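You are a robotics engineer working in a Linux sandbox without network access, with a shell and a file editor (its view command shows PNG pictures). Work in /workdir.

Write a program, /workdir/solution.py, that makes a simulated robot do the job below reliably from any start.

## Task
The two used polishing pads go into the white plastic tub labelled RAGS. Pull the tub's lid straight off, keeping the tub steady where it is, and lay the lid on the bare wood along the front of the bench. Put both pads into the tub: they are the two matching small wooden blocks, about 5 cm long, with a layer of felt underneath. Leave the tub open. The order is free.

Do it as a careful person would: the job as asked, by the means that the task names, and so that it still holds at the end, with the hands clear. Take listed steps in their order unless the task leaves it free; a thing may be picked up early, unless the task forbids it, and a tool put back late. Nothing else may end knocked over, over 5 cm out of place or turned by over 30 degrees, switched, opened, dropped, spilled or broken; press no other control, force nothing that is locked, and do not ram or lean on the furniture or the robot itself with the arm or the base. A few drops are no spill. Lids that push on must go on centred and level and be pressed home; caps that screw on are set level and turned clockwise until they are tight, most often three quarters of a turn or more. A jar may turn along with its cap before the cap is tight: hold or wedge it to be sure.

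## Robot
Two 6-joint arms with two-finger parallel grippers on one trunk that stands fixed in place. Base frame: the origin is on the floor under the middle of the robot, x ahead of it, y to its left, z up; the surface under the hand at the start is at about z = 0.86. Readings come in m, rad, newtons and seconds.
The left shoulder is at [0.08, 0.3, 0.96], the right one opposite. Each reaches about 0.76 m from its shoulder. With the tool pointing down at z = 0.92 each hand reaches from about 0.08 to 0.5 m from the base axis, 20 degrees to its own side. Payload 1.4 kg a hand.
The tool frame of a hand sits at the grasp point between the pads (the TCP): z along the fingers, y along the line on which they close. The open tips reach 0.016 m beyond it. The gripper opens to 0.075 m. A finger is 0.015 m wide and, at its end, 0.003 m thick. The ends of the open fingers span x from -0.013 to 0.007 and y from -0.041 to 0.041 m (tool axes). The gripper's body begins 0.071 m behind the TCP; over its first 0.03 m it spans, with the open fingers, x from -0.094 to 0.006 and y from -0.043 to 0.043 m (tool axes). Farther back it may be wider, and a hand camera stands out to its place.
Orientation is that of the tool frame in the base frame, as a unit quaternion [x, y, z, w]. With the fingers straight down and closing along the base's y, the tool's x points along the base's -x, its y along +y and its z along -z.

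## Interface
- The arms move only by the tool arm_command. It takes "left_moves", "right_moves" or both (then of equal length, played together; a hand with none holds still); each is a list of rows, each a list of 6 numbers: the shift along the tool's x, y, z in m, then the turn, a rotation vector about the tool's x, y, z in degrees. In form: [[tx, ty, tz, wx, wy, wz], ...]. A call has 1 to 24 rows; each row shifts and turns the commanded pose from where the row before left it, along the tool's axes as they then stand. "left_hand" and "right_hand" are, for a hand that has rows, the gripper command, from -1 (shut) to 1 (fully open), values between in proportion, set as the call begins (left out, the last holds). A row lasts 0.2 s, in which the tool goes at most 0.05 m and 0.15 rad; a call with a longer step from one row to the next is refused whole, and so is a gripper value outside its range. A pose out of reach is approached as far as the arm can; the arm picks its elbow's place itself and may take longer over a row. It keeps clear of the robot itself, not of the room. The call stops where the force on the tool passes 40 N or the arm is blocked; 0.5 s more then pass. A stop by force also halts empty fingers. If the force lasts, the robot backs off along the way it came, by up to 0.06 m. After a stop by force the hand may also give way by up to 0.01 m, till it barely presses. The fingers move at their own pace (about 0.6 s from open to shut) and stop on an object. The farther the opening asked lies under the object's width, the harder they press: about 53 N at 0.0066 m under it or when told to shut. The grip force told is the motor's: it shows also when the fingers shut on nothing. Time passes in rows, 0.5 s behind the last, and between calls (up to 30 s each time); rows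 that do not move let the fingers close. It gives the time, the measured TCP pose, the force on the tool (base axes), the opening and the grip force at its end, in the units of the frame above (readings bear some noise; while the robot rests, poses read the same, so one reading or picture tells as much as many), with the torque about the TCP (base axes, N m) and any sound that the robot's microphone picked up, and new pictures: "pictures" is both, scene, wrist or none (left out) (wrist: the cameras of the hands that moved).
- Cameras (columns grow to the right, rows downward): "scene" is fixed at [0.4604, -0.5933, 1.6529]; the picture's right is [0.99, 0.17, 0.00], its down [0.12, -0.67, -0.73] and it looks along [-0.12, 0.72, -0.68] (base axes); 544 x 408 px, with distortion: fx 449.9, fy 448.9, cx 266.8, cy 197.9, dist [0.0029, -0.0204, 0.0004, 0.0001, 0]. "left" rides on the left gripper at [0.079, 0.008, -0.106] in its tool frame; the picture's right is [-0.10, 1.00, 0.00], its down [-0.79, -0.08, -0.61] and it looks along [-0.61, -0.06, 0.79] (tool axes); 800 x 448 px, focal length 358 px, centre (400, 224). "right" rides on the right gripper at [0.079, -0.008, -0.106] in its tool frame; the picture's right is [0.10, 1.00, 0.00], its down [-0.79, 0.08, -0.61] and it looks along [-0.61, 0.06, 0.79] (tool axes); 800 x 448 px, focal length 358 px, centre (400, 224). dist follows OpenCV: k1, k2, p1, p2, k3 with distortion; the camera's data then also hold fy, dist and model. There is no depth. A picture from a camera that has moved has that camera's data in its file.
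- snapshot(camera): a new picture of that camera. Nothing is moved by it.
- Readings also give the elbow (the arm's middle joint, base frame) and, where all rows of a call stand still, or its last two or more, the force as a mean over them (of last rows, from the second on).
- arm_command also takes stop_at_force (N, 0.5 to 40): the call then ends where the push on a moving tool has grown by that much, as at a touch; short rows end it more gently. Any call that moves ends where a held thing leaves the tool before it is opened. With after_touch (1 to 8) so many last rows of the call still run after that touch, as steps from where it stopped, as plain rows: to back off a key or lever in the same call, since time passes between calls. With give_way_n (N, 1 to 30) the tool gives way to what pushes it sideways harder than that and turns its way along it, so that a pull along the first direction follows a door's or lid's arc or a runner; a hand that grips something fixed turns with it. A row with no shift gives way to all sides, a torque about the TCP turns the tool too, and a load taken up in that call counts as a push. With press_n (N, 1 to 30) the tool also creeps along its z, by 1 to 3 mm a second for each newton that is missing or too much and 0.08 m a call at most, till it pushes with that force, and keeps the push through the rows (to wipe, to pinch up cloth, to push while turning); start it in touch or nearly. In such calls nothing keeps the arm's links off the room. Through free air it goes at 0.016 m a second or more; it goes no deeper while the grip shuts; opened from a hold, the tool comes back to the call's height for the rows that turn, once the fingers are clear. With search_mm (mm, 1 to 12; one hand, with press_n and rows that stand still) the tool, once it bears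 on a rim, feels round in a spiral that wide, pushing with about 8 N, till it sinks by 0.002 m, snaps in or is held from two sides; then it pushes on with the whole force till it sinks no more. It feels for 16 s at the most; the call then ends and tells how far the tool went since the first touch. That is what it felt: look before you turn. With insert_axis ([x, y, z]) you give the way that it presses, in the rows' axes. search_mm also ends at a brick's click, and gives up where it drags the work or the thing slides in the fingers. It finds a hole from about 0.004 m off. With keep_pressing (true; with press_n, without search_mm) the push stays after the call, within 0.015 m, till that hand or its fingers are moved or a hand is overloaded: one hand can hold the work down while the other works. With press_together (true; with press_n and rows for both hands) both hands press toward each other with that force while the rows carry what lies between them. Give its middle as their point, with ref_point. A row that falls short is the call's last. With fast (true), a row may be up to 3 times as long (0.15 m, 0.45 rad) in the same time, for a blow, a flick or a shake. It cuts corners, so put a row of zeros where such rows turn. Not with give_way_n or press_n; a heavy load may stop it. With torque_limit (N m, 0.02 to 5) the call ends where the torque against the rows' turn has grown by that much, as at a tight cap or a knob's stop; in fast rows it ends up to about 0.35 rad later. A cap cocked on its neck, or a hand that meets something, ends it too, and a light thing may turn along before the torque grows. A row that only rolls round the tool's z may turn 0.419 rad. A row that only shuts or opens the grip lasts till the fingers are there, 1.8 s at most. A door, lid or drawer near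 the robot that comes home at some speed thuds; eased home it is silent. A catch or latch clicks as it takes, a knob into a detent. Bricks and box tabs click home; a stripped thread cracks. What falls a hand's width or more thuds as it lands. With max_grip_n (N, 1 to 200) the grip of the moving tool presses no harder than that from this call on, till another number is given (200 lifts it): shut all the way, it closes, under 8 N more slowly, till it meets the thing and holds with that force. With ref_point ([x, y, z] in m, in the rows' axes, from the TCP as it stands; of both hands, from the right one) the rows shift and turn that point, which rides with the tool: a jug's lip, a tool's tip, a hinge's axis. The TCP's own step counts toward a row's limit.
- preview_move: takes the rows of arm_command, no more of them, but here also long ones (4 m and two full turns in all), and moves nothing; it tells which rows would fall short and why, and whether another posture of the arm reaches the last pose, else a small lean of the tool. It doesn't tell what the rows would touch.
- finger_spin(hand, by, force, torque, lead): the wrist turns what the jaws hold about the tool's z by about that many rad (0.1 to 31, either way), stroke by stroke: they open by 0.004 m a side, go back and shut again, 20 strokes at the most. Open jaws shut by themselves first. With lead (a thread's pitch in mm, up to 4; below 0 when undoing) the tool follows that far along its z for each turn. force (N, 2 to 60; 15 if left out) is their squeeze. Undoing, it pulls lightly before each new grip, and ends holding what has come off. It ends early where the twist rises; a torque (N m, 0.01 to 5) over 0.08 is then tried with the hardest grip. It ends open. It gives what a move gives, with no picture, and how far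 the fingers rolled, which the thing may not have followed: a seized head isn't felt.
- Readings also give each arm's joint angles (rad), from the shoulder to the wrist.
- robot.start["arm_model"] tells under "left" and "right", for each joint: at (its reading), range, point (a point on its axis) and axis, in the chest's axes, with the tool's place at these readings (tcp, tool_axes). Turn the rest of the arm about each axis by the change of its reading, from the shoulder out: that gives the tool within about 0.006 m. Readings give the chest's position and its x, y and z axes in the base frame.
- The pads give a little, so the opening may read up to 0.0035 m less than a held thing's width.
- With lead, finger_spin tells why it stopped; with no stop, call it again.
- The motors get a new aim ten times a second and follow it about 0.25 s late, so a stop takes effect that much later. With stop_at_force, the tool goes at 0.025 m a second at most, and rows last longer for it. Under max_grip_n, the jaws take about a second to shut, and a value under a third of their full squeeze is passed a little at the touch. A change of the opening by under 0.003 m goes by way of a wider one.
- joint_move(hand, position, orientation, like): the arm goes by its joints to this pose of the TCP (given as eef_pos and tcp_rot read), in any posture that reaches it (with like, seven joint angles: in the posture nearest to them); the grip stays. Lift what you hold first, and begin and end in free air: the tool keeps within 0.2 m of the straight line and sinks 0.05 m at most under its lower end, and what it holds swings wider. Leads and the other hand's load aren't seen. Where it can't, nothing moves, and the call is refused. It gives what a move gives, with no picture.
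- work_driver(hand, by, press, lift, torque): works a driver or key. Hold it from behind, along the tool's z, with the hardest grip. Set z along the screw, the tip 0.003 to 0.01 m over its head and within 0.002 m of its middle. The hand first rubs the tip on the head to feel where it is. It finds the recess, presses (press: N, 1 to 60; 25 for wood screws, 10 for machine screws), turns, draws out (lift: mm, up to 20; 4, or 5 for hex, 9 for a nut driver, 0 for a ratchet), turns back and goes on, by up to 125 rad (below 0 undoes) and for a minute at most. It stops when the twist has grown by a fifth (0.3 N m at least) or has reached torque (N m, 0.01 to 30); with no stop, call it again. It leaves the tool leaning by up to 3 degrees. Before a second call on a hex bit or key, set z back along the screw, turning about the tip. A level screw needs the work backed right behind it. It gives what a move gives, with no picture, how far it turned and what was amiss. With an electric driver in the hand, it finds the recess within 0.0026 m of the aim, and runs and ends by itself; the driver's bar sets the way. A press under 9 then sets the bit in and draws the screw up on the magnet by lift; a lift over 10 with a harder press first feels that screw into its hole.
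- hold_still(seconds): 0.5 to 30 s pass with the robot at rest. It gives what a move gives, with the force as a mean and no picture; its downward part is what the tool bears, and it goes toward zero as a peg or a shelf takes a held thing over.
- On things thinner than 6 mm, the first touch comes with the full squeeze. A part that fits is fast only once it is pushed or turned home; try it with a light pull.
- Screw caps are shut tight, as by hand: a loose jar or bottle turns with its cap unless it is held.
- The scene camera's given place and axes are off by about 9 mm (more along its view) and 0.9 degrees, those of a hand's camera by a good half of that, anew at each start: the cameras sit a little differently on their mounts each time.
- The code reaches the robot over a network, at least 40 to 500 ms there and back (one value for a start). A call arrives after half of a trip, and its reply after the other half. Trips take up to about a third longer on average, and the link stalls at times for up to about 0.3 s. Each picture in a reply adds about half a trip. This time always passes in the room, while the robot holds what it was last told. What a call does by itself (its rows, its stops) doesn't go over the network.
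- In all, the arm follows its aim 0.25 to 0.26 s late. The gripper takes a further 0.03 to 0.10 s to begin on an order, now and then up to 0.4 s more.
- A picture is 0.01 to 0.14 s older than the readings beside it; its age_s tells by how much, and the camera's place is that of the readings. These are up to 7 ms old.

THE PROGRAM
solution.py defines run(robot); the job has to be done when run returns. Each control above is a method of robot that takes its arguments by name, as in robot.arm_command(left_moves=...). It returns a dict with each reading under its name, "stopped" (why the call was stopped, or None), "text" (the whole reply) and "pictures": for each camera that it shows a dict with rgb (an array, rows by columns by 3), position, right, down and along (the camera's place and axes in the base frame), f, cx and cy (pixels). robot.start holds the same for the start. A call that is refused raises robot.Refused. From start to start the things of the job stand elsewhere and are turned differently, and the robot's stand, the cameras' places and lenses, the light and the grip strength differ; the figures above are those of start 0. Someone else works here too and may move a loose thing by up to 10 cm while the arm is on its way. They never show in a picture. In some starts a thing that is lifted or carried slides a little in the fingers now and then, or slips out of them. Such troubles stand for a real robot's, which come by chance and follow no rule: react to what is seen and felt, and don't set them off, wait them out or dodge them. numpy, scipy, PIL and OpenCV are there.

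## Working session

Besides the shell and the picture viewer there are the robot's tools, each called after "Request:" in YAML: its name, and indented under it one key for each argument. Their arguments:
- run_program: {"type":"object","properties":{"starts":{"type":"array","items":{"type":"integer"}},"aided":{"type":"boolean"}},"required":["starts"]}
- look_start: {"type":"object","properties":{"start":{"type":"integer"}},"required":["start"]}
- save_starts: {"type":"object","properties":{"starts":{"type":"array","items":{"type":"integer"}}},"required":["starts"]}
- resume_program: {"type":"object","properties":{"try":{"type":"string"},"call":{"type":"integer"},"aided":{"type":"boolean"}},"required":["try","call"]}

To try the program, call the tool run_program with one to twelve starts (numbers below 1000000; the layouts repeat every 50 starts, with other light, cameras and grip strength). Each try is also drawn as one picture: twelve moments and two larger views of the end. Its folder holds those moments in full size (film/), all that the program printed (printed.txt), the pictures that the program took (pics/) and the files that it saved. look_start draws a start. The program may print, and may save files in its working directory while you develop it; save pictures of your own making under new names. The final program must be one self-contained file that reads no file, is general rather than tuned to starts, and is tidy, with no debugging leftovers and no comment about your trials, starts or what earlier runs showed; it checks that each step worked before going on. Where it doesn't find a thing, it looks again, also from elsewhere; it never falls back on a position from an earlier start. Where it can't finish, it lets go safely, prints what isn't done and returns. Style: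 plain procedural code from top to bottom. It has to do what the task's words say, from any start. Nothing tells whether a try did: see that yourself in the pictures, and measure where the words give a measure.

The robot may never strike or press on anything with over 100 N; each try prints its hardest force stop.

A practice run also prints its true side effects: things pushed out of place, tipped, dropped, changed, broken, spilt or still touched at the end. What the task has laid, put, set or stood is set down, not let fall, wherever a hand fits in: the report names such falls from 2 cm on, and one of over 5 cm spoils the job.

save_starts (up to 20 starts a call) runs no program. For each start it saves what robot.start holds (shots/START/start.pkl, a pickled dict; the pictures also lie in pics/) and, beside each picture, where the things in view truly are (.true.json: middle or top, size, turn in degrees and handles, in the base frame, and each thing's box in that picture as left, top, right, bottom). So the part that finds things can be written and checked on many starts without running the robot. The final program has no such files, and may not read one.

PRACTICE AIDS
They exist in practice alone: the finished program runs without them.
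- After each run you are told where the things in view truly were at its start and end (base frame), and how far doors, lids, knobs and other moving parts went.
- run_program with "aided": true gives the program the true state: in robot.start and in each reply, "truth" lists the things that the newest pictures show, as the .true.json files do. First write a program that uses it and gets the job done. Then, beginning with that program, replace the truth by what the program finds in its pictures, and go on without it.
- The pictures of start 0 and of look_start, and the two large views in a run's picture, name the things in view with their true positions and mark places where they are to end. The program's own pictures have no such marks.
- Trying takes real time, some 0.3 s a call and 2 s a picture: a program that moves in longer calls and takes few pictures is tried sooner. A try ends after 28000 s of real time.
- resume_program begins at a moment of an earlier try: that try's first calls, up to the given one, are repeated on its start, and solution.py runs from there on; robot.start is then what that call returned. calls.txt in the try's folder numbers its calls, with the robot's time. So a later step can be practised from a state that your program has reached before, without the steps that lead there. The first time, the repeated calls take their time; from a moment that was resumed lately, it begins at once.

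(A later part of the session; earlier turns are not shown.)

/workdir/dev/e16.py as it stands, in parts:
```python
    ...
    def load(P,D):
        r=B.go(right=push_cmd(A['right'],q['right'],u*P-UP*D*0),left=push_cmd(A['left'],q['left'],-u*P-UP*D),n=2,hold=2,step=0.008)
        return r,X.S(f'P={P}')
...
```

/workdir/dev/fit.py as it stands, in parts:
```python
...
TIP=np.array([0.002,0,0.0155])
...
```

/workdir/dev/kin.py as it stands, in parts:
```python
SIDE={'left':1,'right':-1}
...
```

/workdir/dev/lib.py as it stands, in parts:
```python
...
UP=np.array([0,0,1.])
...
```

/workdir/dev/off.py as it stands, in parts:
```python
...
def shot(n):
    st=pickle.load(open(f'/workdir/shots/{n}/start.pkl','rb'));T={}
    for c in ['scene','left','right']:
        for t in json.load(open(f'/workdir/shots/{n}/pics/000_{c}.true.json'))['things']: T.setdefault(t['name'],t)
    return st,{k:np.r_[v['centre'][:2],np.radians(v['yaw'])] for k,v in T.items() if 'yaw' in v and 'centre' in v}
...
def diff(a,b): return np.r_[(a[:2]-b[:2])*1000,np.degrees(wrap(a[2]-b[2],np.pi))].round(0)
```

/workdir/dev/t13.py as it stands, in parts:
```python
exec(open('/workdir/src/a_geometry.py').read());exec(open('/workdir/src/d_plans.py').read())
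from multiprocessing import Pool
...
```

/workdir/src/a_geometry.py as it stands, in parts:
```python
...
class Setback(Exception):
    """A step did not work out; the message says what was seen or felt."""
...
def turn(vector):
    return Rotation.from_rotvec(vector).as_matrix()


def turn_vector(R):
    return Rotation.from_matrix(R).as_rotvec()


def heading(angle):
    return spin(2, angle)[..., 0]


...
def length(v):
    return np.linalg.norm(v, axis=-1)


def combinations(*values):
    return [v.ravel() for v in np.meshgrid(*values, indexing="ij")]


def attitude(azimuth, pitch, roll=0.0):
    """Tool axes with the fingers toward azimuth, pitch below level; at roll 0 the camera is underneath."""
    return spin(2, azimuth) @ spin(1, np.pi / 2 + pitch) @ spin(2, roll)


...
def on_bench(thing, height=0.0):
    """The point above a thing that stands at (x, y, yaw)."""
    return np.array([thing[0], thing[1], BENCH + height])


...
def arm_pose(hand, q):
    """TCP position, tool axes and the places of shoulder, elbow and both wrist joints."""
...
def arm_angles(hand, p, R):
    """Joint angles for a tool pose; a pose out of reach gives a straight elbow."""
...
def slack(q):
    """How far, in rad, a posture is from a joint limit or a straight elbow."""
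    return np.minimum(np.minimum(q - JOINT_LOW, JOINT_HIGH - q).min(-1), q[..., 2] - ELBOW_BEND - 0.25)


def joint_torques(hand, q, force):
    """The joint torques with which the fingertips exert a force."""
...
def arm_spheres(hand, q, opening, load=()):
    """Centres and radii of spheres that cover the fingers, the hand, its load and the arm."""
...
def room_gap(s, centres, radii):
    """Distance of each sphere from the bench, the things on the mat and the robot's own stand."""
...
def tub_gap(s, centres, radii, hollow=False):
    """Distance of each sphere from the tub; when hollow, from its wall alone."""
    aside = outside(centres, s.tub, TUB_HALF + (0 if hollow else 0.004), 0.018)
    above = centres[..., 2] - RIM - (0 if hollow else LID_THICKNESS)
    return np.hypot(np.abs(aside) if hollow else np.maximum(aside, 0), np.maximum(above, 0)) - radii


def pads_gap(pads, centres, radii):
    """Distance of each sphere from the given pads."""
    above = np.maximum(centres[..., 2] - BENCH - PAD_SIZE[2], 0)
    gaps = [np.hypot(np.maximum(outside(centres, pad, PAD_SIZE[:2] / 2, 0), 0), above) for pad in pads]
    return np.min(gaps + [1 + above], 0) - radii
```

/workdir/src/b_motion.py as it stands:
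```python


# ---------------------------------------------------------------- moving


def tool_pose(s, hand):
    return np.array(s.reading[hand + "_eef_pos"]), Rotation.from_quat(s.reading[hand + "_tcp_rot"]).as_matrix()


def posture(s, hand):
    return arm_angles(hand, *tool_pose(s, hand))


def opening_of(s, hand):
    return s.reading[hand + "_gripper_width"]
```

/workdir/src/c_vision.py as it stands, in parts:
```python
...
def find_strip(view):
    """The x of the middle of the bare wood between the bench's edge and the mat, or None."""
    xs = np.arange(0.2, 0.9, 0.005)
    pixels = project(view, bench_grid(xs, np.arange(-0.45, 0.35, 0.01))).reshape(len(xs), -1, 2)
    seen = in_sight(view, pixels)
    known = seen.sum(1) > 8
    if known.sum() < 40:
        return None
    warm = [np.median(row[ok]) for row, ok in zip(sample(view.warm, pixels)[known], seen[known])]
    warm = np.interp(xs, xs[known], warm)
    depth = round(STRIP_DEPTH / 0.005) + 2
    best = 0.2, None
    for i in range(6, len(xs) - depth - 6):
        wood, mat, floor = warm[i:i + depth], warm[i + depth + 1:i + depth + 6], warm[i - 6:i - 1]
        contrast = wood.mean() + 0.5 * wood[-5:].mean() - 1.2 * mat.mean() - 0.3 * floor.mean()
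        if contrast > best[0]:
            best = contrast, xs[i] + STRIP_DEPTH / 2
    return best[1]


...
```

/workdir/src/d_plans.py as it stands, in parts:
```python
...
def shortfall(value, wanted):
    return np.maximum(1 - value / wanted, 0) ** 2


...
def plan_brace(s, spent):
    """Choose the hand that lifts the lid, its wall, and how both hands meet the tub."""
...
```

View /workdir/m.png

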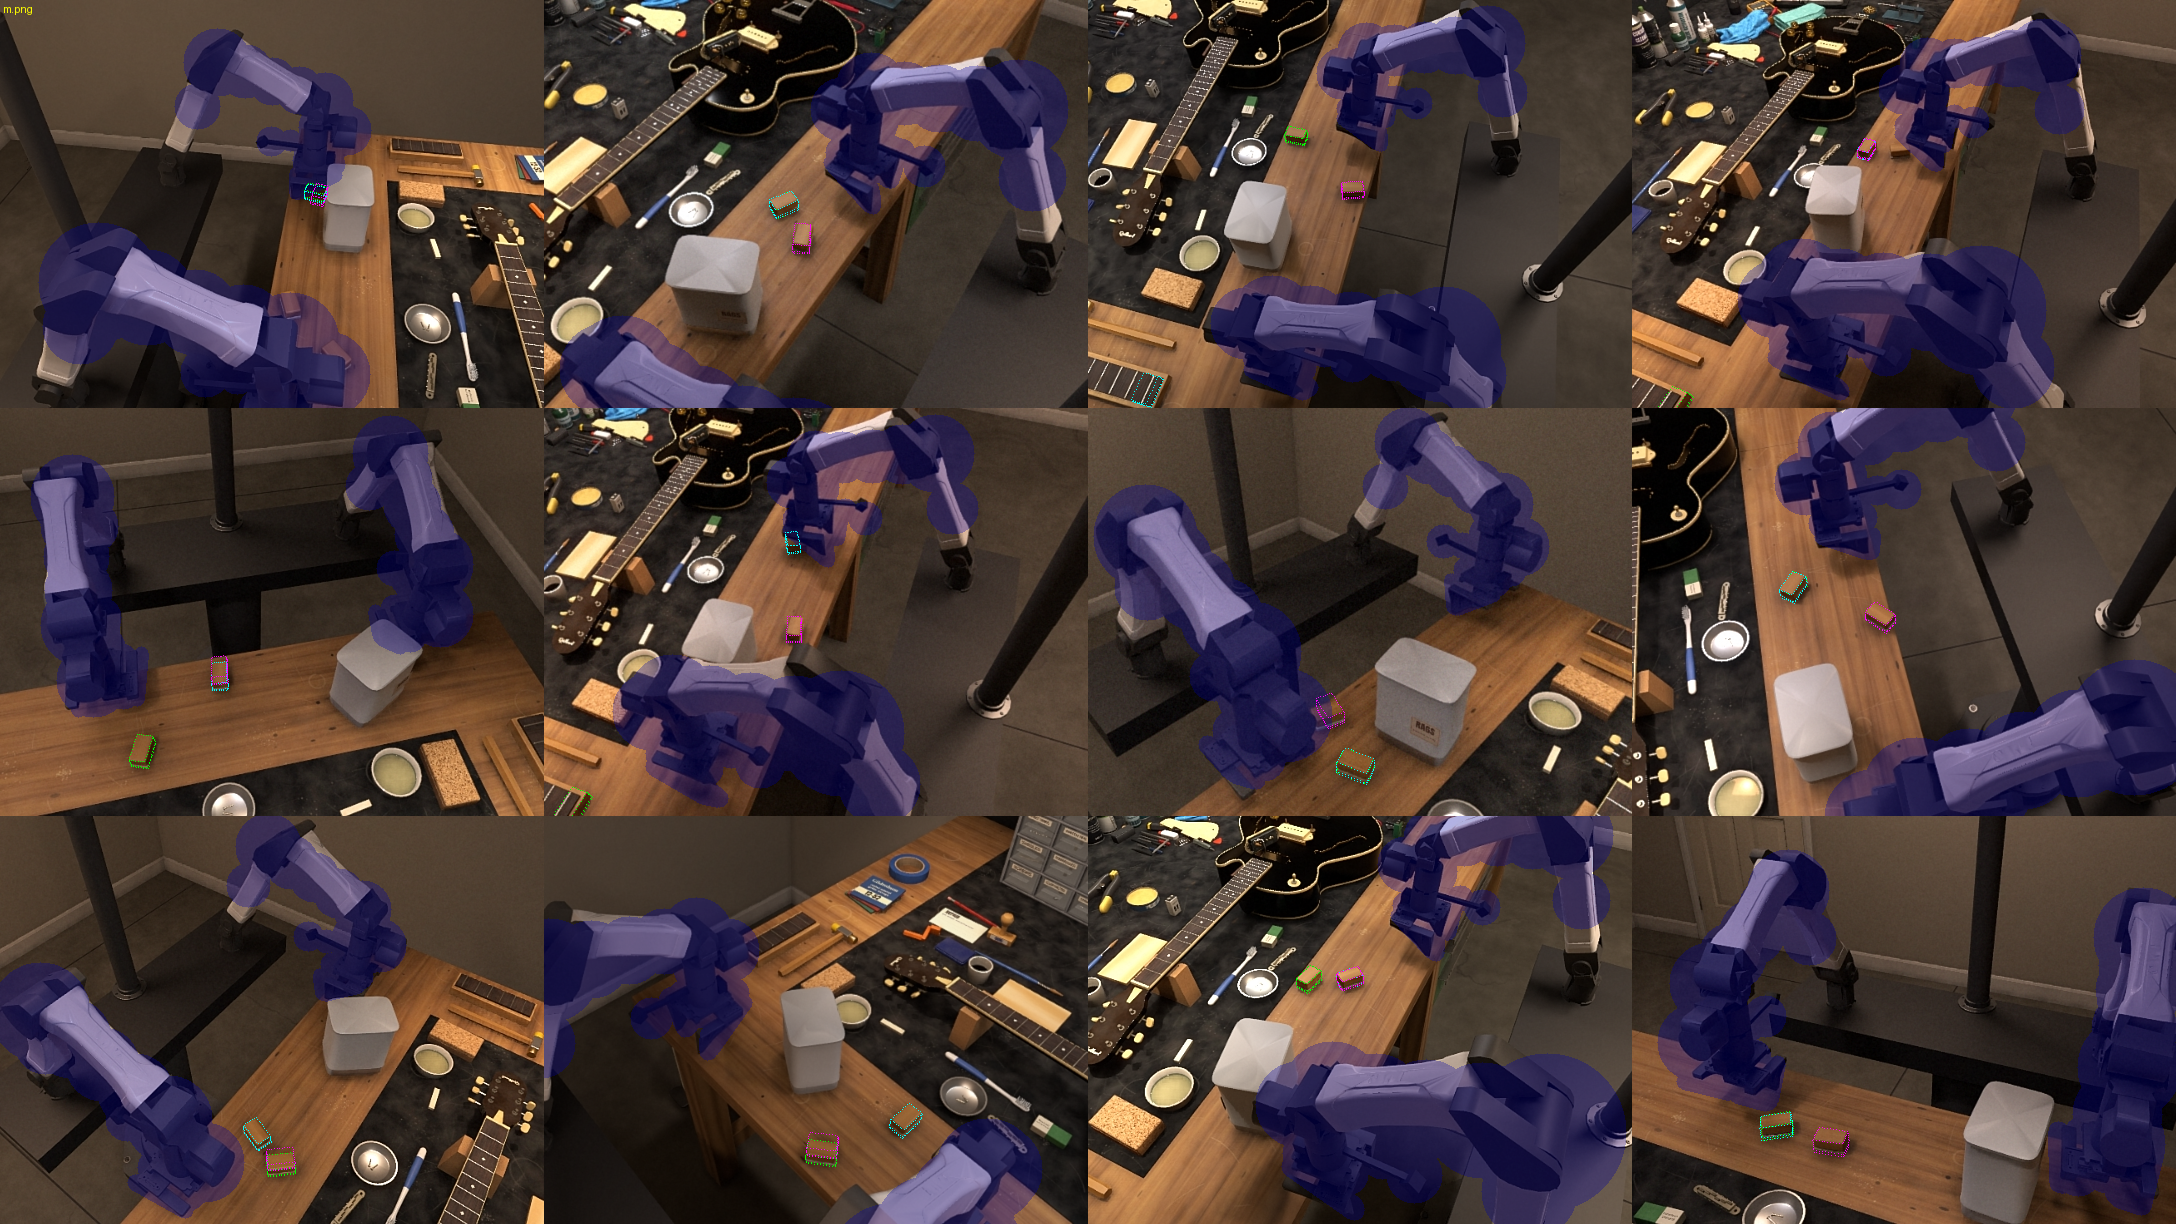

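```bash
cd /workdir; cat runs/*/printed.txt | grep -i -h -E "reach|short|stopp|blocked|left the" | sed 's/[0-9.\-]\+/N/g' | cut -c1-220 | sort | uniq -c | sort -rn | head -20; python3 - <<'E'
import pickle
d=pickle.load(open('runs/024_start0/g.pkl','rb'));print(d['last']['text']);print([k for k in d['last']]);print({k:v for k,v in d['pic'].items() if k!='rgb'})
E
```

```text
      2 stopped in row N (right hand): the force on the tool passed its limit at N N (the readings are from after the stop); the commanded pose is now the measured one
      2 [go] t=N stop=stopped in row N (right hand): the force on the tool passed its limit at N N (the readings are from after the stop); the commanded pose is now the measured one
      1 stopped in row N (right hand): the held thing left the tool; the commanded pose is now the measured one
      1 stopped in row N (left hand): the held thing left the tool; the commanded pose is now the measured one
      1 right hand out of reach, approached as far as the arm can: row N (row N: joint N at its end (N is at the shoulder); short by N m and N rad)
      1 every row is in reach
      1 dict_keys(['stopped', 'text', 't', 'left_eef_pos', 'left_tcp_rot', 'left_wrist_force', 'left_torque', 'left_gripper_width', 'left_grip_force', 'left_joint angles', 'left_elbow', 'right_eef_pos', 'right_tcp_rot', 'right_w
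      1 [go] t=N stop=stopped in row N (right hand): the held thing left the tool; the commanded pose is now the measured one
      1 [go] t=N stop=stopped in row N (left hand): the arm was blocked (hand on something outside); the commanded pose is now the measured one
      1 F=N lag=N ang=N dq=[ N    N  N  N N   N] f=[N, N, N] stopped in row N (right hand): the arm was blocked (hand on something outside); the commanded pose is now the measured one
      1 F=N lag=N ang=N dq=[ N    N  N  N  N N] f=[N, N, N] stopped in row N (right hand): the arm was blocked (hand on something outside); the commanded pose is now the measured one
      1 F=N lag=N ang=N dq=[ N    N  N  N  N  N] f=[N, N, N] stopped in row N (right hand): the arm was blocked (hand on something outside); the commanded pose is now the measured one
t: 130.5
left_eef_pos: [0.5278, 0.174, 1.0121]
left_tcp_rot: [0.207, 0.921, -0.077, 0.322]
left_wrist_force: [-1.9, 0.3, -0.6]
left_mean force: [-2.38, 0.19, -1.39]
left_torque: [-0.01, -0.01, 0.03]
left_gripper_width: 0.0371
left_grip_force: 0.0
left_joint angles: [0.23, 0.389, 0.0, 1.328, 0.763, 1.431, -0.164]
left_elbow: [0.1772, 0.2729, 1.204]
right_eef_pos: [0.3607, -0.3004, 1.0161]
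right_tcp_rot: [0.0, 0.96, -0.002, 0.28]
right_wrist_force: [0.0, 0.4, -2.1]
right_mean force: [-0.16, 0.26, -2.24]
right_torque: [-0.02, -0.05, 0.01]
right_gripper_width: 0.0749
right_grip_force: 0.0
right_joint angles: [0.002, -0.237, 0.0, 1.944, 0.867, 1.576, 0.0]
right_elbow: [0.018, -0.2999, 1.217]
left joints allow a turn about the tool's z of: [1.92, -2.269]
chest position: [0.0001, 0.0001, 0.9599]
chest axes: [[1.0, 0.0, 0.0], [0.0, 1.0, 0.0], [0.0, 0.0, 1.0]]
heard: thud
['stopped', 'text', 't', 'left_eef_pos', 'left_tcp_rot', 'left_wrist_force', 'left_mean force', 'left_torque', 'left_gripper_width', 'left_grip_force', 'left_joint angles', 'left_elbow', 'right_eef_pos', 'right_tcp_rot', 'right_wrist_force', 'right_mean force', 'right_torque', 'right_gripper_width', 'right_grip_force', 'right_joint angles', 'right_elbow', "left joints allow a turn about the tool's z of", 'chest position', 'chest axes', 'heard', 'truth']
{'position': array([0.4154, 0.2371, 1.0453]), 'right': array([0.4978, 0.8656, 0.0542]), 'down': array([ 0.1807, -0.1647,  0.9696]), 'along': array([ 0.8483, -0.4728, -0.2384]), 'f': 357.9, 'cx': 400.0, 'cy': 224.0, 'age_s': 0.12}
```

```bash
cd /workdir; cut -c1-200 runs/022_start0/printed.txt; cut -c1-330 runs/020_start0/printed.txt
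```

```text
  locate right 0.76 75 [-14.4  -2.4   4.7] [ 0.6 -1.7  0.1]
 [([0.527, 0.175, 0.935], -90.0, 0), ([0.527, 0.175, 1.015], -91.0, 0)] [([0.5208, 0.2598, 0.9914], 0.008, 0.1, array([-1.6, -1. ,  1.2])), ([0.5421, 0.099, 1.0086], 0.0259, 0.1, array([-8.4, -4.5,  0
pinch ([0.527, 0.176, 1.015], -91.0, 0) [0.5427, 0.0992, 1.0092] 0.0058 [-0.58, -1.1, 0.98] None
up ([0.53, 0.178, 1.031], -90.0, 2) [0.5453, 0.1003, 1.0266] 0.0058 None None
over ([0.491, -0.422, 0.967], 179.0, 26) [0.4284, -0.42, 0.9908] 0.0058 None None
edge ([0.489, -0.423, 0.897], 179.0, 26) [0.4255, -0.4211, 0.9207] 0.0058 [-0.23, 0.68, 2.48] None
fork ([0.486, -0.424, 0.863], -179.0, 0) [0.4253, -0.4211, 0.9205] 0.0147 [-1.23, 1.33, 1.51] None
down ([0.486, -0.424, 0.863], -179.0, 0) [0.426, -0.4217, 0.8794] 0.0147 [-0.13, -0.59, 3.6] None
steep ([0.488, -0.425, 0.863], -179.0, 0) [0.4364, -0.4214, 0.8852] 0.0298 [-2.81, 1.39, -0.37] None
away ([0.488, -0.425, 0.863], -179.0, 0) [0.3899, -0.4204, 0.9417] 0.0298 None None
P=3 [([0.526, 0.175, 0.935], -90.0, 0), ([0.526, 0.175, 1.014], -90.0, 0)] [([0.5196, 0.2561, 0.9904], 0.008, 0.1, array([-0.7,  2.3,  1. ])), ([0.5462, 0.0997, 0.9892], 0.0077, 0.4, array([-8.7, -6.6,  1.2]))]
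P=6 [([0.526, 0.175, 0.935], -90.0, 0), ([0.526, 0.175, 1.014], -90.0, 0)] [([0.5191, 0.255, 0.9904], 0.0077, 0.1, array([ 0.2,  5.8, -0.4])), ([0.5459, 0.1005, 0.9894], 0.0074, 0.2, array([-2.2, -7. ,  0.4]))]
P=10 [([0.527, 0.175, 0.935], -89.0, 0), ([0.527, 0.175, 1.014], -89.0, 0)] [([0.5186, 0.2539, 0.9903], 0.008, 0.1, array([ 1.6, 10.5,  0.7])), ([0.5457, 0.1012, 0.9894], 0.0074, 0.0, array([ 2.3, -8.9,  0. ]))]
P=14 [([0.527, 0.175, 0.935], -89.0, 0), ([0.527, 0.175, 1.014], -89.0, 0)] [([0.5181, 0.2531, 0.9901], 0.0077, 0.1, array([-0.3, 12.9,  0.3])), ([0.5448, 0.1019, 0.9894], 0.0074, 0.0, array([ -4.2, -14.5,   1.3]))]
[]
g=-0.65 [([0.527, 0.175, 0.935], -89.0, 0), ([0.527, 0.175, 1.014], -89.0, 0)] [([0.5181, 0.2531, 0.9901], 0.0077, 0.1, array([-0.9, 13.2,  0.2])), ([0.5452, 0.1017, 0.9916], 0.0134, 0.0, array([ -1.3, -13.6,   0.5]))]
['heard: pop']
g=-0.5 [([0.527, 0.175, 0.935], -89.0, 0), ([0.527, 0.175, 1.016], -89.0, 1)] [([0.5181, 0.2532, 0.9901], 0.0077, 0.1, array([-0.4, 13.3,  0. ])), ([0.5456, 0.1018, 0.9939], 0.0182, 0.1, array([ -3.3, -15.1,   1. ]))]
[]
g=-0.35 [([0.527, 0.175, 0.935], -89.0, 0), ([0.527, 0.175, 1.018], -89.0, 3)] [([0.5182, 0.2533, 0.99], 0.0077, 0.1, array([-0.6, 13.1,  0.3])), ([0.5458, 0.1015, 0.9961], 0.024, 0.0, array([ -2.4, -14.4,   1.2]))]
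 [([0.527, 0.172, 0.938], -89.0, 3), ([0.527, 0.176, 1.017], -90.0, 3)] [([0.5181, 0.2529, 0.9898], 0.008, 0.0, array([-0.4, 13. , -0.1])), ([0.5454, 0.1015, 0.9954], 0.0106, 0.0, array([  1.4, -12.7,   1.2]))]
P=7 [([0.527, 0.173, 0.937], -89.0, 2), ([0.527, 0.176, 1.017], -90.0, 2)] [([0.5188, 0.2549, 0.9899], 0.0077, 0.0, array([-1.5,  6.1,  0.7])), ([0.5463, 0.1004, 0.9941], 0.0109, 0.0, array([-2.9, -7.8,  1. ]))]
P=0 [([0.527, 0.175, 0.935], -90.0, 0), ([0.527, 0.175, 1.015], -91.0, 0)] [([0.5207, 0.2572, 0.991], 0.008, 0.0, array([-2.2, -0.6,  1.7])), ([0.5473, 0.0984, 0.9899], 0.0109, 0.4, array([-1.2, -0.9, -0. ]))]
```

```bash
cd /workdir/src; cat >> b_motion.py <<'E'


def true_pose(s, hand):
    """The tool's pose, corrected by what the hand's camera last saw."""
    p, R = tool_pose(s, hand)
    return p + s.error[hand][0], s.error[hand][1] @ R


def as_read(s, hand, p, R):
    """What the readings show when the tool truly is at this pose."""
    return p - s.error[hand][0], s.error[hand][1].T @ R


def play(s, paths, rest=1, openings=None):
    """Command each hand through its poses, one a row; a stop is a setback."""
    rows = {}
    for hand, (p, R) in paths.items():
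        p, R = np.vstack([s.aim[hand][0], p]), np.concatenate([[s.aim[hand][1]], R])
        back = np.swapaxes(R[:-1], 1, 2)
        shifts = (back @ np.diff(p, axis=0)[..., None])[..., 0]
        rows[hand] = np.hstack([shifts, np.degrees(turn_vector(back @ R[1:]))]).tolist() + [[0.0] * 6] * rest
    grips = {hand + "_hand": 2 * opening / FULL_OPENING - 1 for hand, opening in (openings or {}).items()}
    for first in range(0, max(map(len, rows.values())), 24):
        try:
            s.reading = s.robot.arm_command(**{hand + "_moves": r[first:first + 24] for hand, r in rows.items()}, **grips)
            trouble = s.reading["stopped"] or ("out of reach" in s.reading["text"] and "a pose was out of reach")
            s.heard += str(s.reading.get("heard") or "")
        except s.robot.Refused as refusal:
            trouble = f"a move was refused: {refusal}"
        if trouble:
            s.aim.update({hand: tool_pose(s, hand) for hand in paths})
            raise Setback(trouble)
    s.aim.update({hand: (p[-1], R[-1]) for hand, (p, R) in paths.items()})


def glide(s, goals, step=0.01, **options):
    """Take the commands of the hands in straight lines to their goals, given as the readings show them."""
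    turns = {hand: turn_vector(s.aim[hand][1].T @ R) for hand, (p, R) in goals.items()}
    rows = max(max(length(p - s.aim[hand][0]) / step, length(turns[hand]) / 0.08) for hand, (p, R) in goals.items())
    shares = np.linspace(0, 1, int(rows) + 2)[1:, None]
    play(s, {hand: (s.aim[hand][0] + shares * (p - s.aim[hand][0]), s.aim[hand][1] @ turn(shares * turns[hand]))
             for hand, (p, R) in goals.items()}, **options)


def shift_hand(s, hand, vector, step=0.01, **options):
    glide(s, {hand: (s.aim[hand][0] + vector, s.aim[hand][1])}, step, **options)


def set_grip(s, hand, opening, rest=3):
    shift_hand(s, hand, np.zeros(3), rest=rest, openings={hand: opening})


def settle(s, goals, step=0.008, tries=3, near=0.0012):
    """Bring the hands to true poses, leading each joint's command by what its friction holds back."""
    for _ in range(tries):
        aims = {}
        for hand, pose in goals.items():
            p, R = as_read(s, hand, *pose)
            here, axes = tool_pose(s, hand)
            if length(p - here) > near or length(turn_vector(axes.T @ R)) > 0.02:
                wanted, now = arm_angles(hand, p, R), posture(s, hand)
                lag = np.clip(arm_angles(hand, *s.aim[hand]) - now, -3 * JOINT_STICTION, 3 * JOINT_STICTION)
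                way = np.sign(wanted - now)
                lead = np.where(np.abs(wanted - now) < 0.001, lag, way * np.maximum(JOINT_STICTION, lag * way))
                aims[hand] = arm_pose(hand, wanted + lead)[:2]
        if not aims:
            return
        glide(s, aims, step)


def press(s, rests, forces, rows=8):
    """Command the hands so far past the postures in which they rest that they push with these forces."""
    paths = {}
    for hand, q in rests.items():
        loaded = q + joint_torques(hand, q, forces[hand]) / JOINT_STIFFNESS
        paths[hand] = arm_pose(hand, np.linspace(arm_angles(hand, *s.aim[hand]), loaded, rows + 1)[1:])[:2]
    play(s, paths)


def clearance(s, hand, q):
    """How much of the room that it needs an arm has in these postures: 1 or more is enough."""
    centres, radii = arm_spheres(hand, q, opening_of(s, hand), s.load[hand])
    centres = centres + s.error[hand][0]
    others, other_radii = arm_spheres(OTHER[hand], posture(s, OTHER[hand]), opening_of(s, OTHER[hand]))
    near = slice(FINGER_POINTS - 4, None)
    between = length(centres[..., ::2, None, :] - others[near]) - radii[::2, None] - other_radii[near]
    gaps = [room_gap(s, centres, radii).min(-1) / 0.035, pads_gap(s.pads, centres, radii).min(-1) / 0.03,
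            between.min((-1, -2)) / 0.04, slack(q) / 0.1]
    if s.tub is not None:
        gaps.append(tub_gap(s, centres, radii).min(-1) / 0.055)
    return np.min(gaps, 0)


def route(s, hand, first, last):
    """The shortest chain of postures from first to last that keeps as clear as its ends allow."""
    needed = np.minimum(clearance(s, hand, np.array([first, last])) - 0.05, 1)
    shares = np.linspace(0, 1, 25)
    wanted = np.minimum(np.minimum(needed[0] + 3 * shares, needed[1] + 3 * (1 - shares)), 1)
    spread = np.array([0.3, 0.35, 0.35, 0.4, 0.3, 0.3])
    nudges = np.random.default_rng(0).normal(size=(300, 6)) * spread * np.linspace(0, 1.6, 300)[:, None]
    best = -np.inf, None
    for middle in (first + last) / 2 + nudges:
        chain = np.vstack([np.linspace(first, middle, 13)[:-1], np.linspace(middle, last, 13)])
        spare = (clearance(s, hand, chain) - wanted).min()
        if spare > best[0]:
            best = spare, middle
        if spare >= 0:
            break
    if best[0] < -0.5:
        raise Setback(f"the {hand} arm has no clear way to its goal")
    return [first, best[1], last]


def joint_path(hand, chain, step, count=None):
    """Tool poses along a chain of postures, evenly paced and at most step apart."""
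    dense = np.vstack([np.linspace(a, b, 60) for a, b in zip(chain, chain[1:])])
    p, R, _ = arm_pose(hand, dense)
    turning = np.maximum(length(turn_vector(np.swapaxes(R[:-1], 1, 2) @ R[1:])), np.abs(np.diff(dense, axis=0)).max(1))
    pace = np.r_[0, np.cumsum(np.maximum(length(np.diff(p, axis=0)) / step, turning / 0.12))]
    marks = np.linspace(0, pace[-1], int(pace[-1]) + 2)[1:]
    return arm_pose(hand, np.column_stack([np.interp(marks, pace, angles) for angles in dense.T]))[:2]


def travel(s, hand, p, R, step=0.035, **options):
    """Move a hand through free air to a true pose."""
    chain = route(s, hand, arm_angles(hand, *s.aim[hand]), arm_angles(hand, *as_read(s, hand, p, R)))
    play(s, {hand: joint_path(hand, chain, step)}, **options)
    here = tool_pose(s, hand)
    if length(here[0] - s.aim[hand][0]) > 0.03:
        s.aim[hand] = here
        raise Setback(f"the {hand} hand did not get to where it was sent")


def park(s, hand):
    """Draw a hand back from the bench, out of the scene camera's way."""
    s.error[hand] = np.zeros(3), np.eye(3)
    travel(s, hand, np.array([0.25, 0.43 * SIDE[hand], 1.06]), attitude(0.5 * SIDE[hand], 0.95))
E
sed -i 's/def joint_path(hand, chain, step, count=None)/def joint_path(hand, chain, step)/' b_motion.py
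python3 - <<'E'
s=open('d_plans.py').read()
s+='''

def pad_view_pose(pad, R):
    """Where a hand waits so that its camera has the pad in full view."""
    return on_bench(pad, PAD_SIZE[2] / 2) - R @ [-0.02, 0, 0.095]


def plan_grasp(s, hand, pad):
    """The best way for a hand to take a pad: its cost, the tool's pose and the spheres that cover the pad."""
    quarter, twist, pitch = combinations(range(4), [-0.25, -0.12, 0, 0.12, 0.25], np.radians(np.arange(45, 106, 5)))
    azimuth = pad[2] + quarter * np.pi / 2 + twist
    R = attitude(azimuth, pitch)
    p = on_bench(pad, 0.011) - R @ TIP + 0.008 * np.cos(pitch)[:, None] * heading(azimuth)
    cost = 0.8 * (quarter % 2) + 12 * twist ** 2 + (pitch - 1.15) ** 2
    others = [other for other in s.pads if length((other - pad)[:2]) > 0.025]
    for position in (p, p + 0.03 * UP, pad_view_pose(pad, R)):
        q = arm_angles(hand, position, R)
        centres, radii = arm_spheres(hand, q, FULL_OPENING)
        cost += 3 * shortfall(slack(q), 0.2) + 3 * shortfall(tub_gap(s, centres, radii).min(-1), 0.04)
        cost += 3 * shortfall(room_gap(s, centres, radii)[:, 12:].min(-1), 0.02)
        cost += 2 * shortfall(pads_gap(others, centres, radii).min(-1), 0.015)
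    i = cost.argmin()
    ends = on_bench(pad, PAD_SIZE[2] / 2) + np.outer([-0.011, 0.011], heading(pad[2]))
    load = np.column_stack([(ends - p[i]) @ R[i], [0.024, 0.024]])
    return SimpleNamespace(cost=cost[i], hand=hand, p=p[i], R=R[i], load=load, width=PAD_SIZE[1 - quarter[i] % 2])


def plan_release(s, hand, load, width):
    """The best way to hold a pad inside the tub, as deep as the hand fits with room to spare."""
    bearing = np.arctan2(s.tub[1] - 0.3 * SIDE[hand], s.tub[0] - 0.06)
    azimuth, pitch, roll, depth, short = combinations(
        bearing + np.linspace(-0.8, 0.8, 9), np.radians(np.arange(5, 70, 10)), np.linspace(-1.5, 1.5, 7),
        [0.0, 0.015, 0.03, 0.045], [0, 0.012])
    R = attitude(azimuth, pitch, roll)
    p = on_bench(s.tub, TUB_HEIGHT - depth) - R @ load[:, :3].mean(0) - short[:, None] * heading(azimuth)
    above = p + (depth + 0.055)[:, None] * UP
    q = arm_angles(hand, p, R)
    cost = 0.3 * roll ** 2 - 12 * depth + 0.3 * (pitch - 0.9) ** 2
    cost += 3 * shortfall(slack(q), 0.15) + 3 * shortfall(slack(arm_angles(hand, above, R)), 0.12)
    centres, radii = arm_spheres(hand, q, width + 0.008, load)
    cost += 8 * shortfall(tub_gap(s, centres, radii, hollow=True).min(-1), 0.018)
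    cost += 3 * shortfall(room_gap(s, centres, radii).min(-1), 0.025)
    i = cost.argmin()
    look_R = attitude(azimuth[i], max(pitch[i], 0.9), roll[i] / 2)
    look_p = on_bench(s.tub, TUB_HEIGHT + 0.065) - 0.13 * heading(azimuth[i])
    return SimpleNamespace(cost=cost[i], p=p[i], R=R[i], above=above[i], look=(look_p, look_R))
'''
open('d_plans.py','w').write(s)
s=open('c_vision.py').read()
s=s.replace("np.arange(-0.45, 0.35, 0.01))).reshape","np.arange(-0.6, 0.35, 0.01))).reshape").replace("warm = [np.median(row[ok]) for","warm = [np.quantile(row[ok], 0.75) for")
open('c_vision.py','w').write(s)
E
cat > /workdir/dev/t17.py <<'E'
exec(open('/workdir/dev/off.py').read())
for h in SIDE: print(arm_angles(h,np.array([0.25, 0.43 * SIDE[h], 1.06]), attitude(0.5 * SIDE[h], 0.95)))
for n in range(30):
    st,T=shot(n);t=time.time()
    tub=T['white tub'];s=SimpleNamespace(tub=tub,strip=T['oil dish'][0]-0.19 if 'oil dish' in T else 0.455 if tub[0]<0.515 else 0.505,pads=[T['felt oil pad'],T['felt wax pad']])
    o=f'{n:2d} b={plan_brace(s,[]).cost:.1f}'
    for pad in s.pads:
        C=[]
        for h in SIDE:
            g=plan_grasp(s,h,pad);r=plan_release(s,h,g.load,g.width);C.append((g.cost+r.cost,h,g,r))
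        c,h,g,r=min(C,key=lambda c:c[0])
        ce,ra=arm_spheres(h,arm_angles(h,r.p,r.R),g.width+0.008,g.load)
        o+=f" | {h[0]} g={g.cost:.1f} w={g.width} p={np.degrees(np.arcsin(-g.R[2,2])):.0f} r={r.cost:4.1f} p={np.degrees(np.arcsin(-r.R[2,2])):2.0f} roll={r.R[2,1]:4.1f} d={(RIM-(r.p+r.R@g.load[:,:3].mean(0))[2])*1000:2.0f} gap={tub_gap(s,ce,ra,True).min()*1000:.0f} lk={slack(arm_angles(h,*r.look)):.2f}"
    print(o)
print(time.time()-t)
E
OMP_NUM_THREADS=1 python3 /workdir/dev/t17.py
```

```text
[ 0.636 -0.509  1.952  1.082  0.079  0.111]
[-0.636 -0.509  1.952  1.082 -0.079 -0.111]Traceback (most recent call last):
  File "/workdir/dev/t17.py", line 10, in <module>
    g=plan_grasp(s,h,pad);r=plan_release(s,h,g.load,g.width);C.append((g.cost+r.cost,h,g,r))
                            ~~~~~~~~~~~~^^^^^^^^^^^^^^^^^^^^
  File "/workdir/src/d_plans.py", line 106, in plan_release
    p = on_bench(s.tub, TUB_HEIGHT - depth) - R @ load[:, :3].mean(0) - short[:, None] * heading(azimuth)
        ~~~~~~~~^^^^^^^^^^^^^^^^^^^^^^^^^^^
  File "/workdir/src/a_geometry.py", line 92, in on_bench
    return np.array([thing[0], thing[1], BENCH + height])
           ~~~~~~~~^^^^^^^^^^^^^^^^^^^^^^^^^^^^^^^^^^^^^^
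ValueError: setting an array element with a sequence. The requested array has an inhomogeneous shape after 1 dimensions. The detected shape was (3,) + inhomogeneous part.
```

```bash
cd /workdir/src; sed -i 's/return np.array(\[thing\[0\], thing\[1\], BENCH + height\])/return np.array([thing[0], thing[1], BENCH]) + np.multiply.outer(height, UP)/' a_geometry.py; OMP_NUM_THREADS=1 python3 /workdir/dev/t17.py
```

```text
[ 0.636 -0.509  1.952  1.082  0.079  0.111]
[-0.636 -0.509  1.952  1.082 -0.079 -0.111]
 0 b=0.1 | r g=0.0 w=0.032 p=65 r= 1.3 p=25 roll= 0.0 d= 0 gap=11 lk=-0.25 | l g=0.0 w=0.032 p=65 r= 0.0 p=45 roll= 0.0 d= 0 gap=18 lk=0.09
 1 b=0.8 | r g=0.0 w=0.032 p=65 r= 0.0 p=35 roll= 0.0 d= 0 gap=20 lk=0.41 | r g=0.8 w=0.052 p=65 r= 0.9 p=35 roll= 0.0 d= 0 gap=12 lk=0.53
 2 b=0.6 | r g=0.0 w=0.032 p=65 r= 0.3 p=25 roll= 0.0 d= 0 gap=15 lk=0.04 | r g=0.0 w=0.032 p=65 r= 0.3 p=25 roll= 0.0 d= 0 gap=15 lk=0.04
 3 b=0.3 | r g=0.8 w=0.052 p=65 r= 0.0 p=35 roll= 0.0 d= 0 gap=21 lk=0.39 | r g=0.0 w=0.032 p=65 r= 0.2 p=35 roll= 0.0 d= 0 gap=16 lk=0.39
 4 b=2.2 | r g=0.0 w=0.032 p=65 r= 2.0 p=15 roll= 0.0 d= 0 gap=9 lk=-0.25 | l g=0.0 w=0.032 p=60 r=-0.1 p=45 roll= 0.0 d=15 gap=17 lk=0.08
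 5 b=0.4 | r g=0.0 w=0.032 p=65 r= 0.1 p=25 roll= 0.0 d= 0 gap=18 lk=-0.25 | r g=0.0 w=0.032 p=55 r= 0.1 p=25 roll= 0.0 d= 0 gap=18 lk=-0.25
 6 b=0.1 | r g=2.3 w=0.032 p=45 r=-0.0 p=45 roll= 0.0 d=15 gap=15 lk=0.57 | r g=0.1 w=0.032 p=50 r=-0.0 p=45 roll= 0.0 d=15 gap=15 lk=0.57
 7 b=0.2 | r g=0.0 w=0.032 p=65 r= 0.5 p=25 roll= 0.0 d= 0 gap=14 lk=-0.25 | l g=0.0 w=0.032 p=65 r= 0.0 p=45 roll= 0.0 d= 0 gap=18 lk=0.30
 8 b=1.1 | r g=0.4 w=0.032 p=70 r= 0.1 p=25 roll= 0.0 d= 0 gap=18 lk=0.13 | r g=0.0 w=0.032 p=65 r= 0.1 p=25 roll= 0.0 d= 0 gap=18 lk=0.13
 9 b=0.5 | r g=0.0 w=0.032 p=60 r= 0.0 p=35 roll= 0.0 d= 0 gap=18 lk=0.41 | l g=0.0 w=0.032 p=65 r= 0.1 p=35 roll= 0.0 d= 0 gap=16 lk=-0.00
10 b=0.2 | r g=0.9 w=0.052 p=50 r= 2.3 p= 5 roll=-0.5 d=45 gap=8 lk=-0.25 | l g=0.9 w=0.052 p=45 r=-0.4 p=55 roll= 0.0 d=30 gap=18 lk=0.41
11 b=0.2 | r g=0.2 w=0.032 p=60 r= 0.5 p=25 roll= 0.0 d= 0 gap=14 lk=-0.15 | r g=0.0 w=0.032 p=65 r= 0.6 p=25 roll= 0.0 d= 0 gap=13 lk=-0.15
12 b=0.6 | r g=0.3 w=0.032 p=45 r= 0.7 p=25 roll= 0.0 d= 0 gap=13 lk=-0.08 | r g=0.0 w=0.032 p=65 r= 0.3 p=25 roll= 0.0 d= 0 gap=15 lk=-0.25
13 b=0.7 | r g=0.1 w=0.032 p=45 r= 0.0 p=35 roll= 0.0 d= 0 gap=19 lk=0.47 | l g=0.1 w=0.032 p=50 r= 0.0 p=45 roll= 0.0 d= 0 gap=20 lk=0.47
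14 b=0.1 | r g=32.5 w=0.032 p=50 r= 1.3 p=25 roll= 0.0 d= 0 gap=11 lk=-0.25 | r g=0.0 w=0.032 p=65 r= 1.3 p=25 roll= 0.0 d= 0 gap=11 lk=-0.25
15 b=1.9 | r g=0.0 w=0.032 p=70 r= 0.0 p=45 roll= 0.0 d= 0 gap=19 lk=0.07 | r g=0.8 w=0.052 p=60 r=-0.2 p=55 roll= 0.0 d=30 gap=16 lk=0.40
16 b=0.4 | r g=0.8 w=0.052 p=65 r= 0.0 p=45 roll= 0.0 d= 0 gap=19 lk=0.56 | l g=0.0 w=0.032 p=65 r=-0.2 p=55 roll= 0.0 d=15 gap=19 lk=0.49
17 b=0.3 | l g=0.1 w=0.032 p=50 r=-0.2 p=55 roll= 0.0 d=15 gap=18 lk=0.48 | l g=0.9 w=0.052 p=50 r= 0.1 p=55 roll= 0.3 d= 0 gap=19 lk=0.08
18 b=0.8 | r g=0.0 w=0.032 p=55 r= 0.0 p=35 roll= 0.0 d= 0 gap=20 lk=0.52 | r g=0.0 w=0.032 p=65 r= 0.0 p=35 roll= 0.0 d= 0 gap=20 lk=0.52
19 b=0.1 | r g=0.4 w=0.032 p=45 r=-0.1 p=45 roll= 0.0 d=15 gap=16 lk=0.56 | r g=0.1 w=0.032 p=50 r=-0.1 p=45 roll= 0.0 d=15 gap=16 lk=0.56
20 b=0.2 | r g=0.9 w=0.052 p=45 r= 1.4 p=25 roll= 0.0 d= 0 gap=11 lk=-0.25 | r g=0.0 w=0.032 p=65 r= 0.1 p=25 roll= 0.0 d= 0 gap=18 lk=-0.25
21 b=1.3 | r g=0.0 w=0.032 p=65 r=-0.2 p=55 roll= 0.0 d=15 gap=17 lk=0.49 | r g=1.7 w=0.032 p=50 r=-0.1 p=55 roll= 0.0 d=15 gap=17 lk=0.49
22 b=0.6 | l g=0.0 w=0.032 p=55 r=-0.2 p=55 roll= 0.0 d=15 gap=18 lk=0.49 | l g=0.9 w=0.052 p=45 r= 0.0 p=45 roll= 0.0 d= 0 gap=17 lk=0.10
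23 b=0.7 | r g=1.0 w=0.052 p=55 r= 0.3 p=35 roll= 0.0 d= 0 gap=15 lk=0.24 | r g=0.0 w=0.032 p=60 r=-0.0 p=45 roll= 0.0 d=15 gap=16 lk=0.45
24 b=1.7 | r g=0.8 w=0.032 p=55 r= 0.1 p=25 roll= 0.0 d= 0 gap=18 lk=-0.19 | l g=0.1 w=0.032 p=50 r= 0.0 p=45 roll= 0.0 d= 0 gap=19 lk=0.32
25 b=1.0 | r g=1.0 w=0.052 p=45 r=-0.2 p=45 roll= 0.0 d=15 gap=17 lk=0.48 | r g=0.0 w=0.032 p=65 r= 0.0 p=45 roll= 0.0 d= 0 gap=18 lk=0.30
26 b=2.5 | r g=0.0 w=0.032 p=65 r= 0.3 p=25 roll= 0.0 d= 0 gap=15 lk=0.14 | r g=0.0 w=0.032 p=65 r= 0.3 p=25 roll= 0.0 d= 0 gap=15 lk=0.14
27 b=0.1 | r g=0.2 w=0.032 p=55 r= 0.2 p=25 roll= 0.0 d= 0 gap=16 lk=-0.25 | r g=0.8 w=0.052 p=60 r= 0.7 p=25 roll= 0.0 d= 0 gap=13 lk=-0.25
28 b=0.6 | r g=0.8 w=0.052 p=65 r= 1.5 p=25 roll= 0.0 d= 0 gap=10 lk=-0.25 | r g=0.0 w=0.032 p=65 r= 0.1 p=25 roll= 0.0 d= 0 gap=18 lk=-0.25
29 b=0.2 | r g=0.0 w=0.032 p=65 r= 0.7 p=25 roll= 0.0 d= 0 gap=13 lk=-0.25 | l g=0.0 w=0.032 p=55 r= 0.0 p=45 roll= 0.0 d= 0 gap=19 lk=0.09
0.5332510471343994
```

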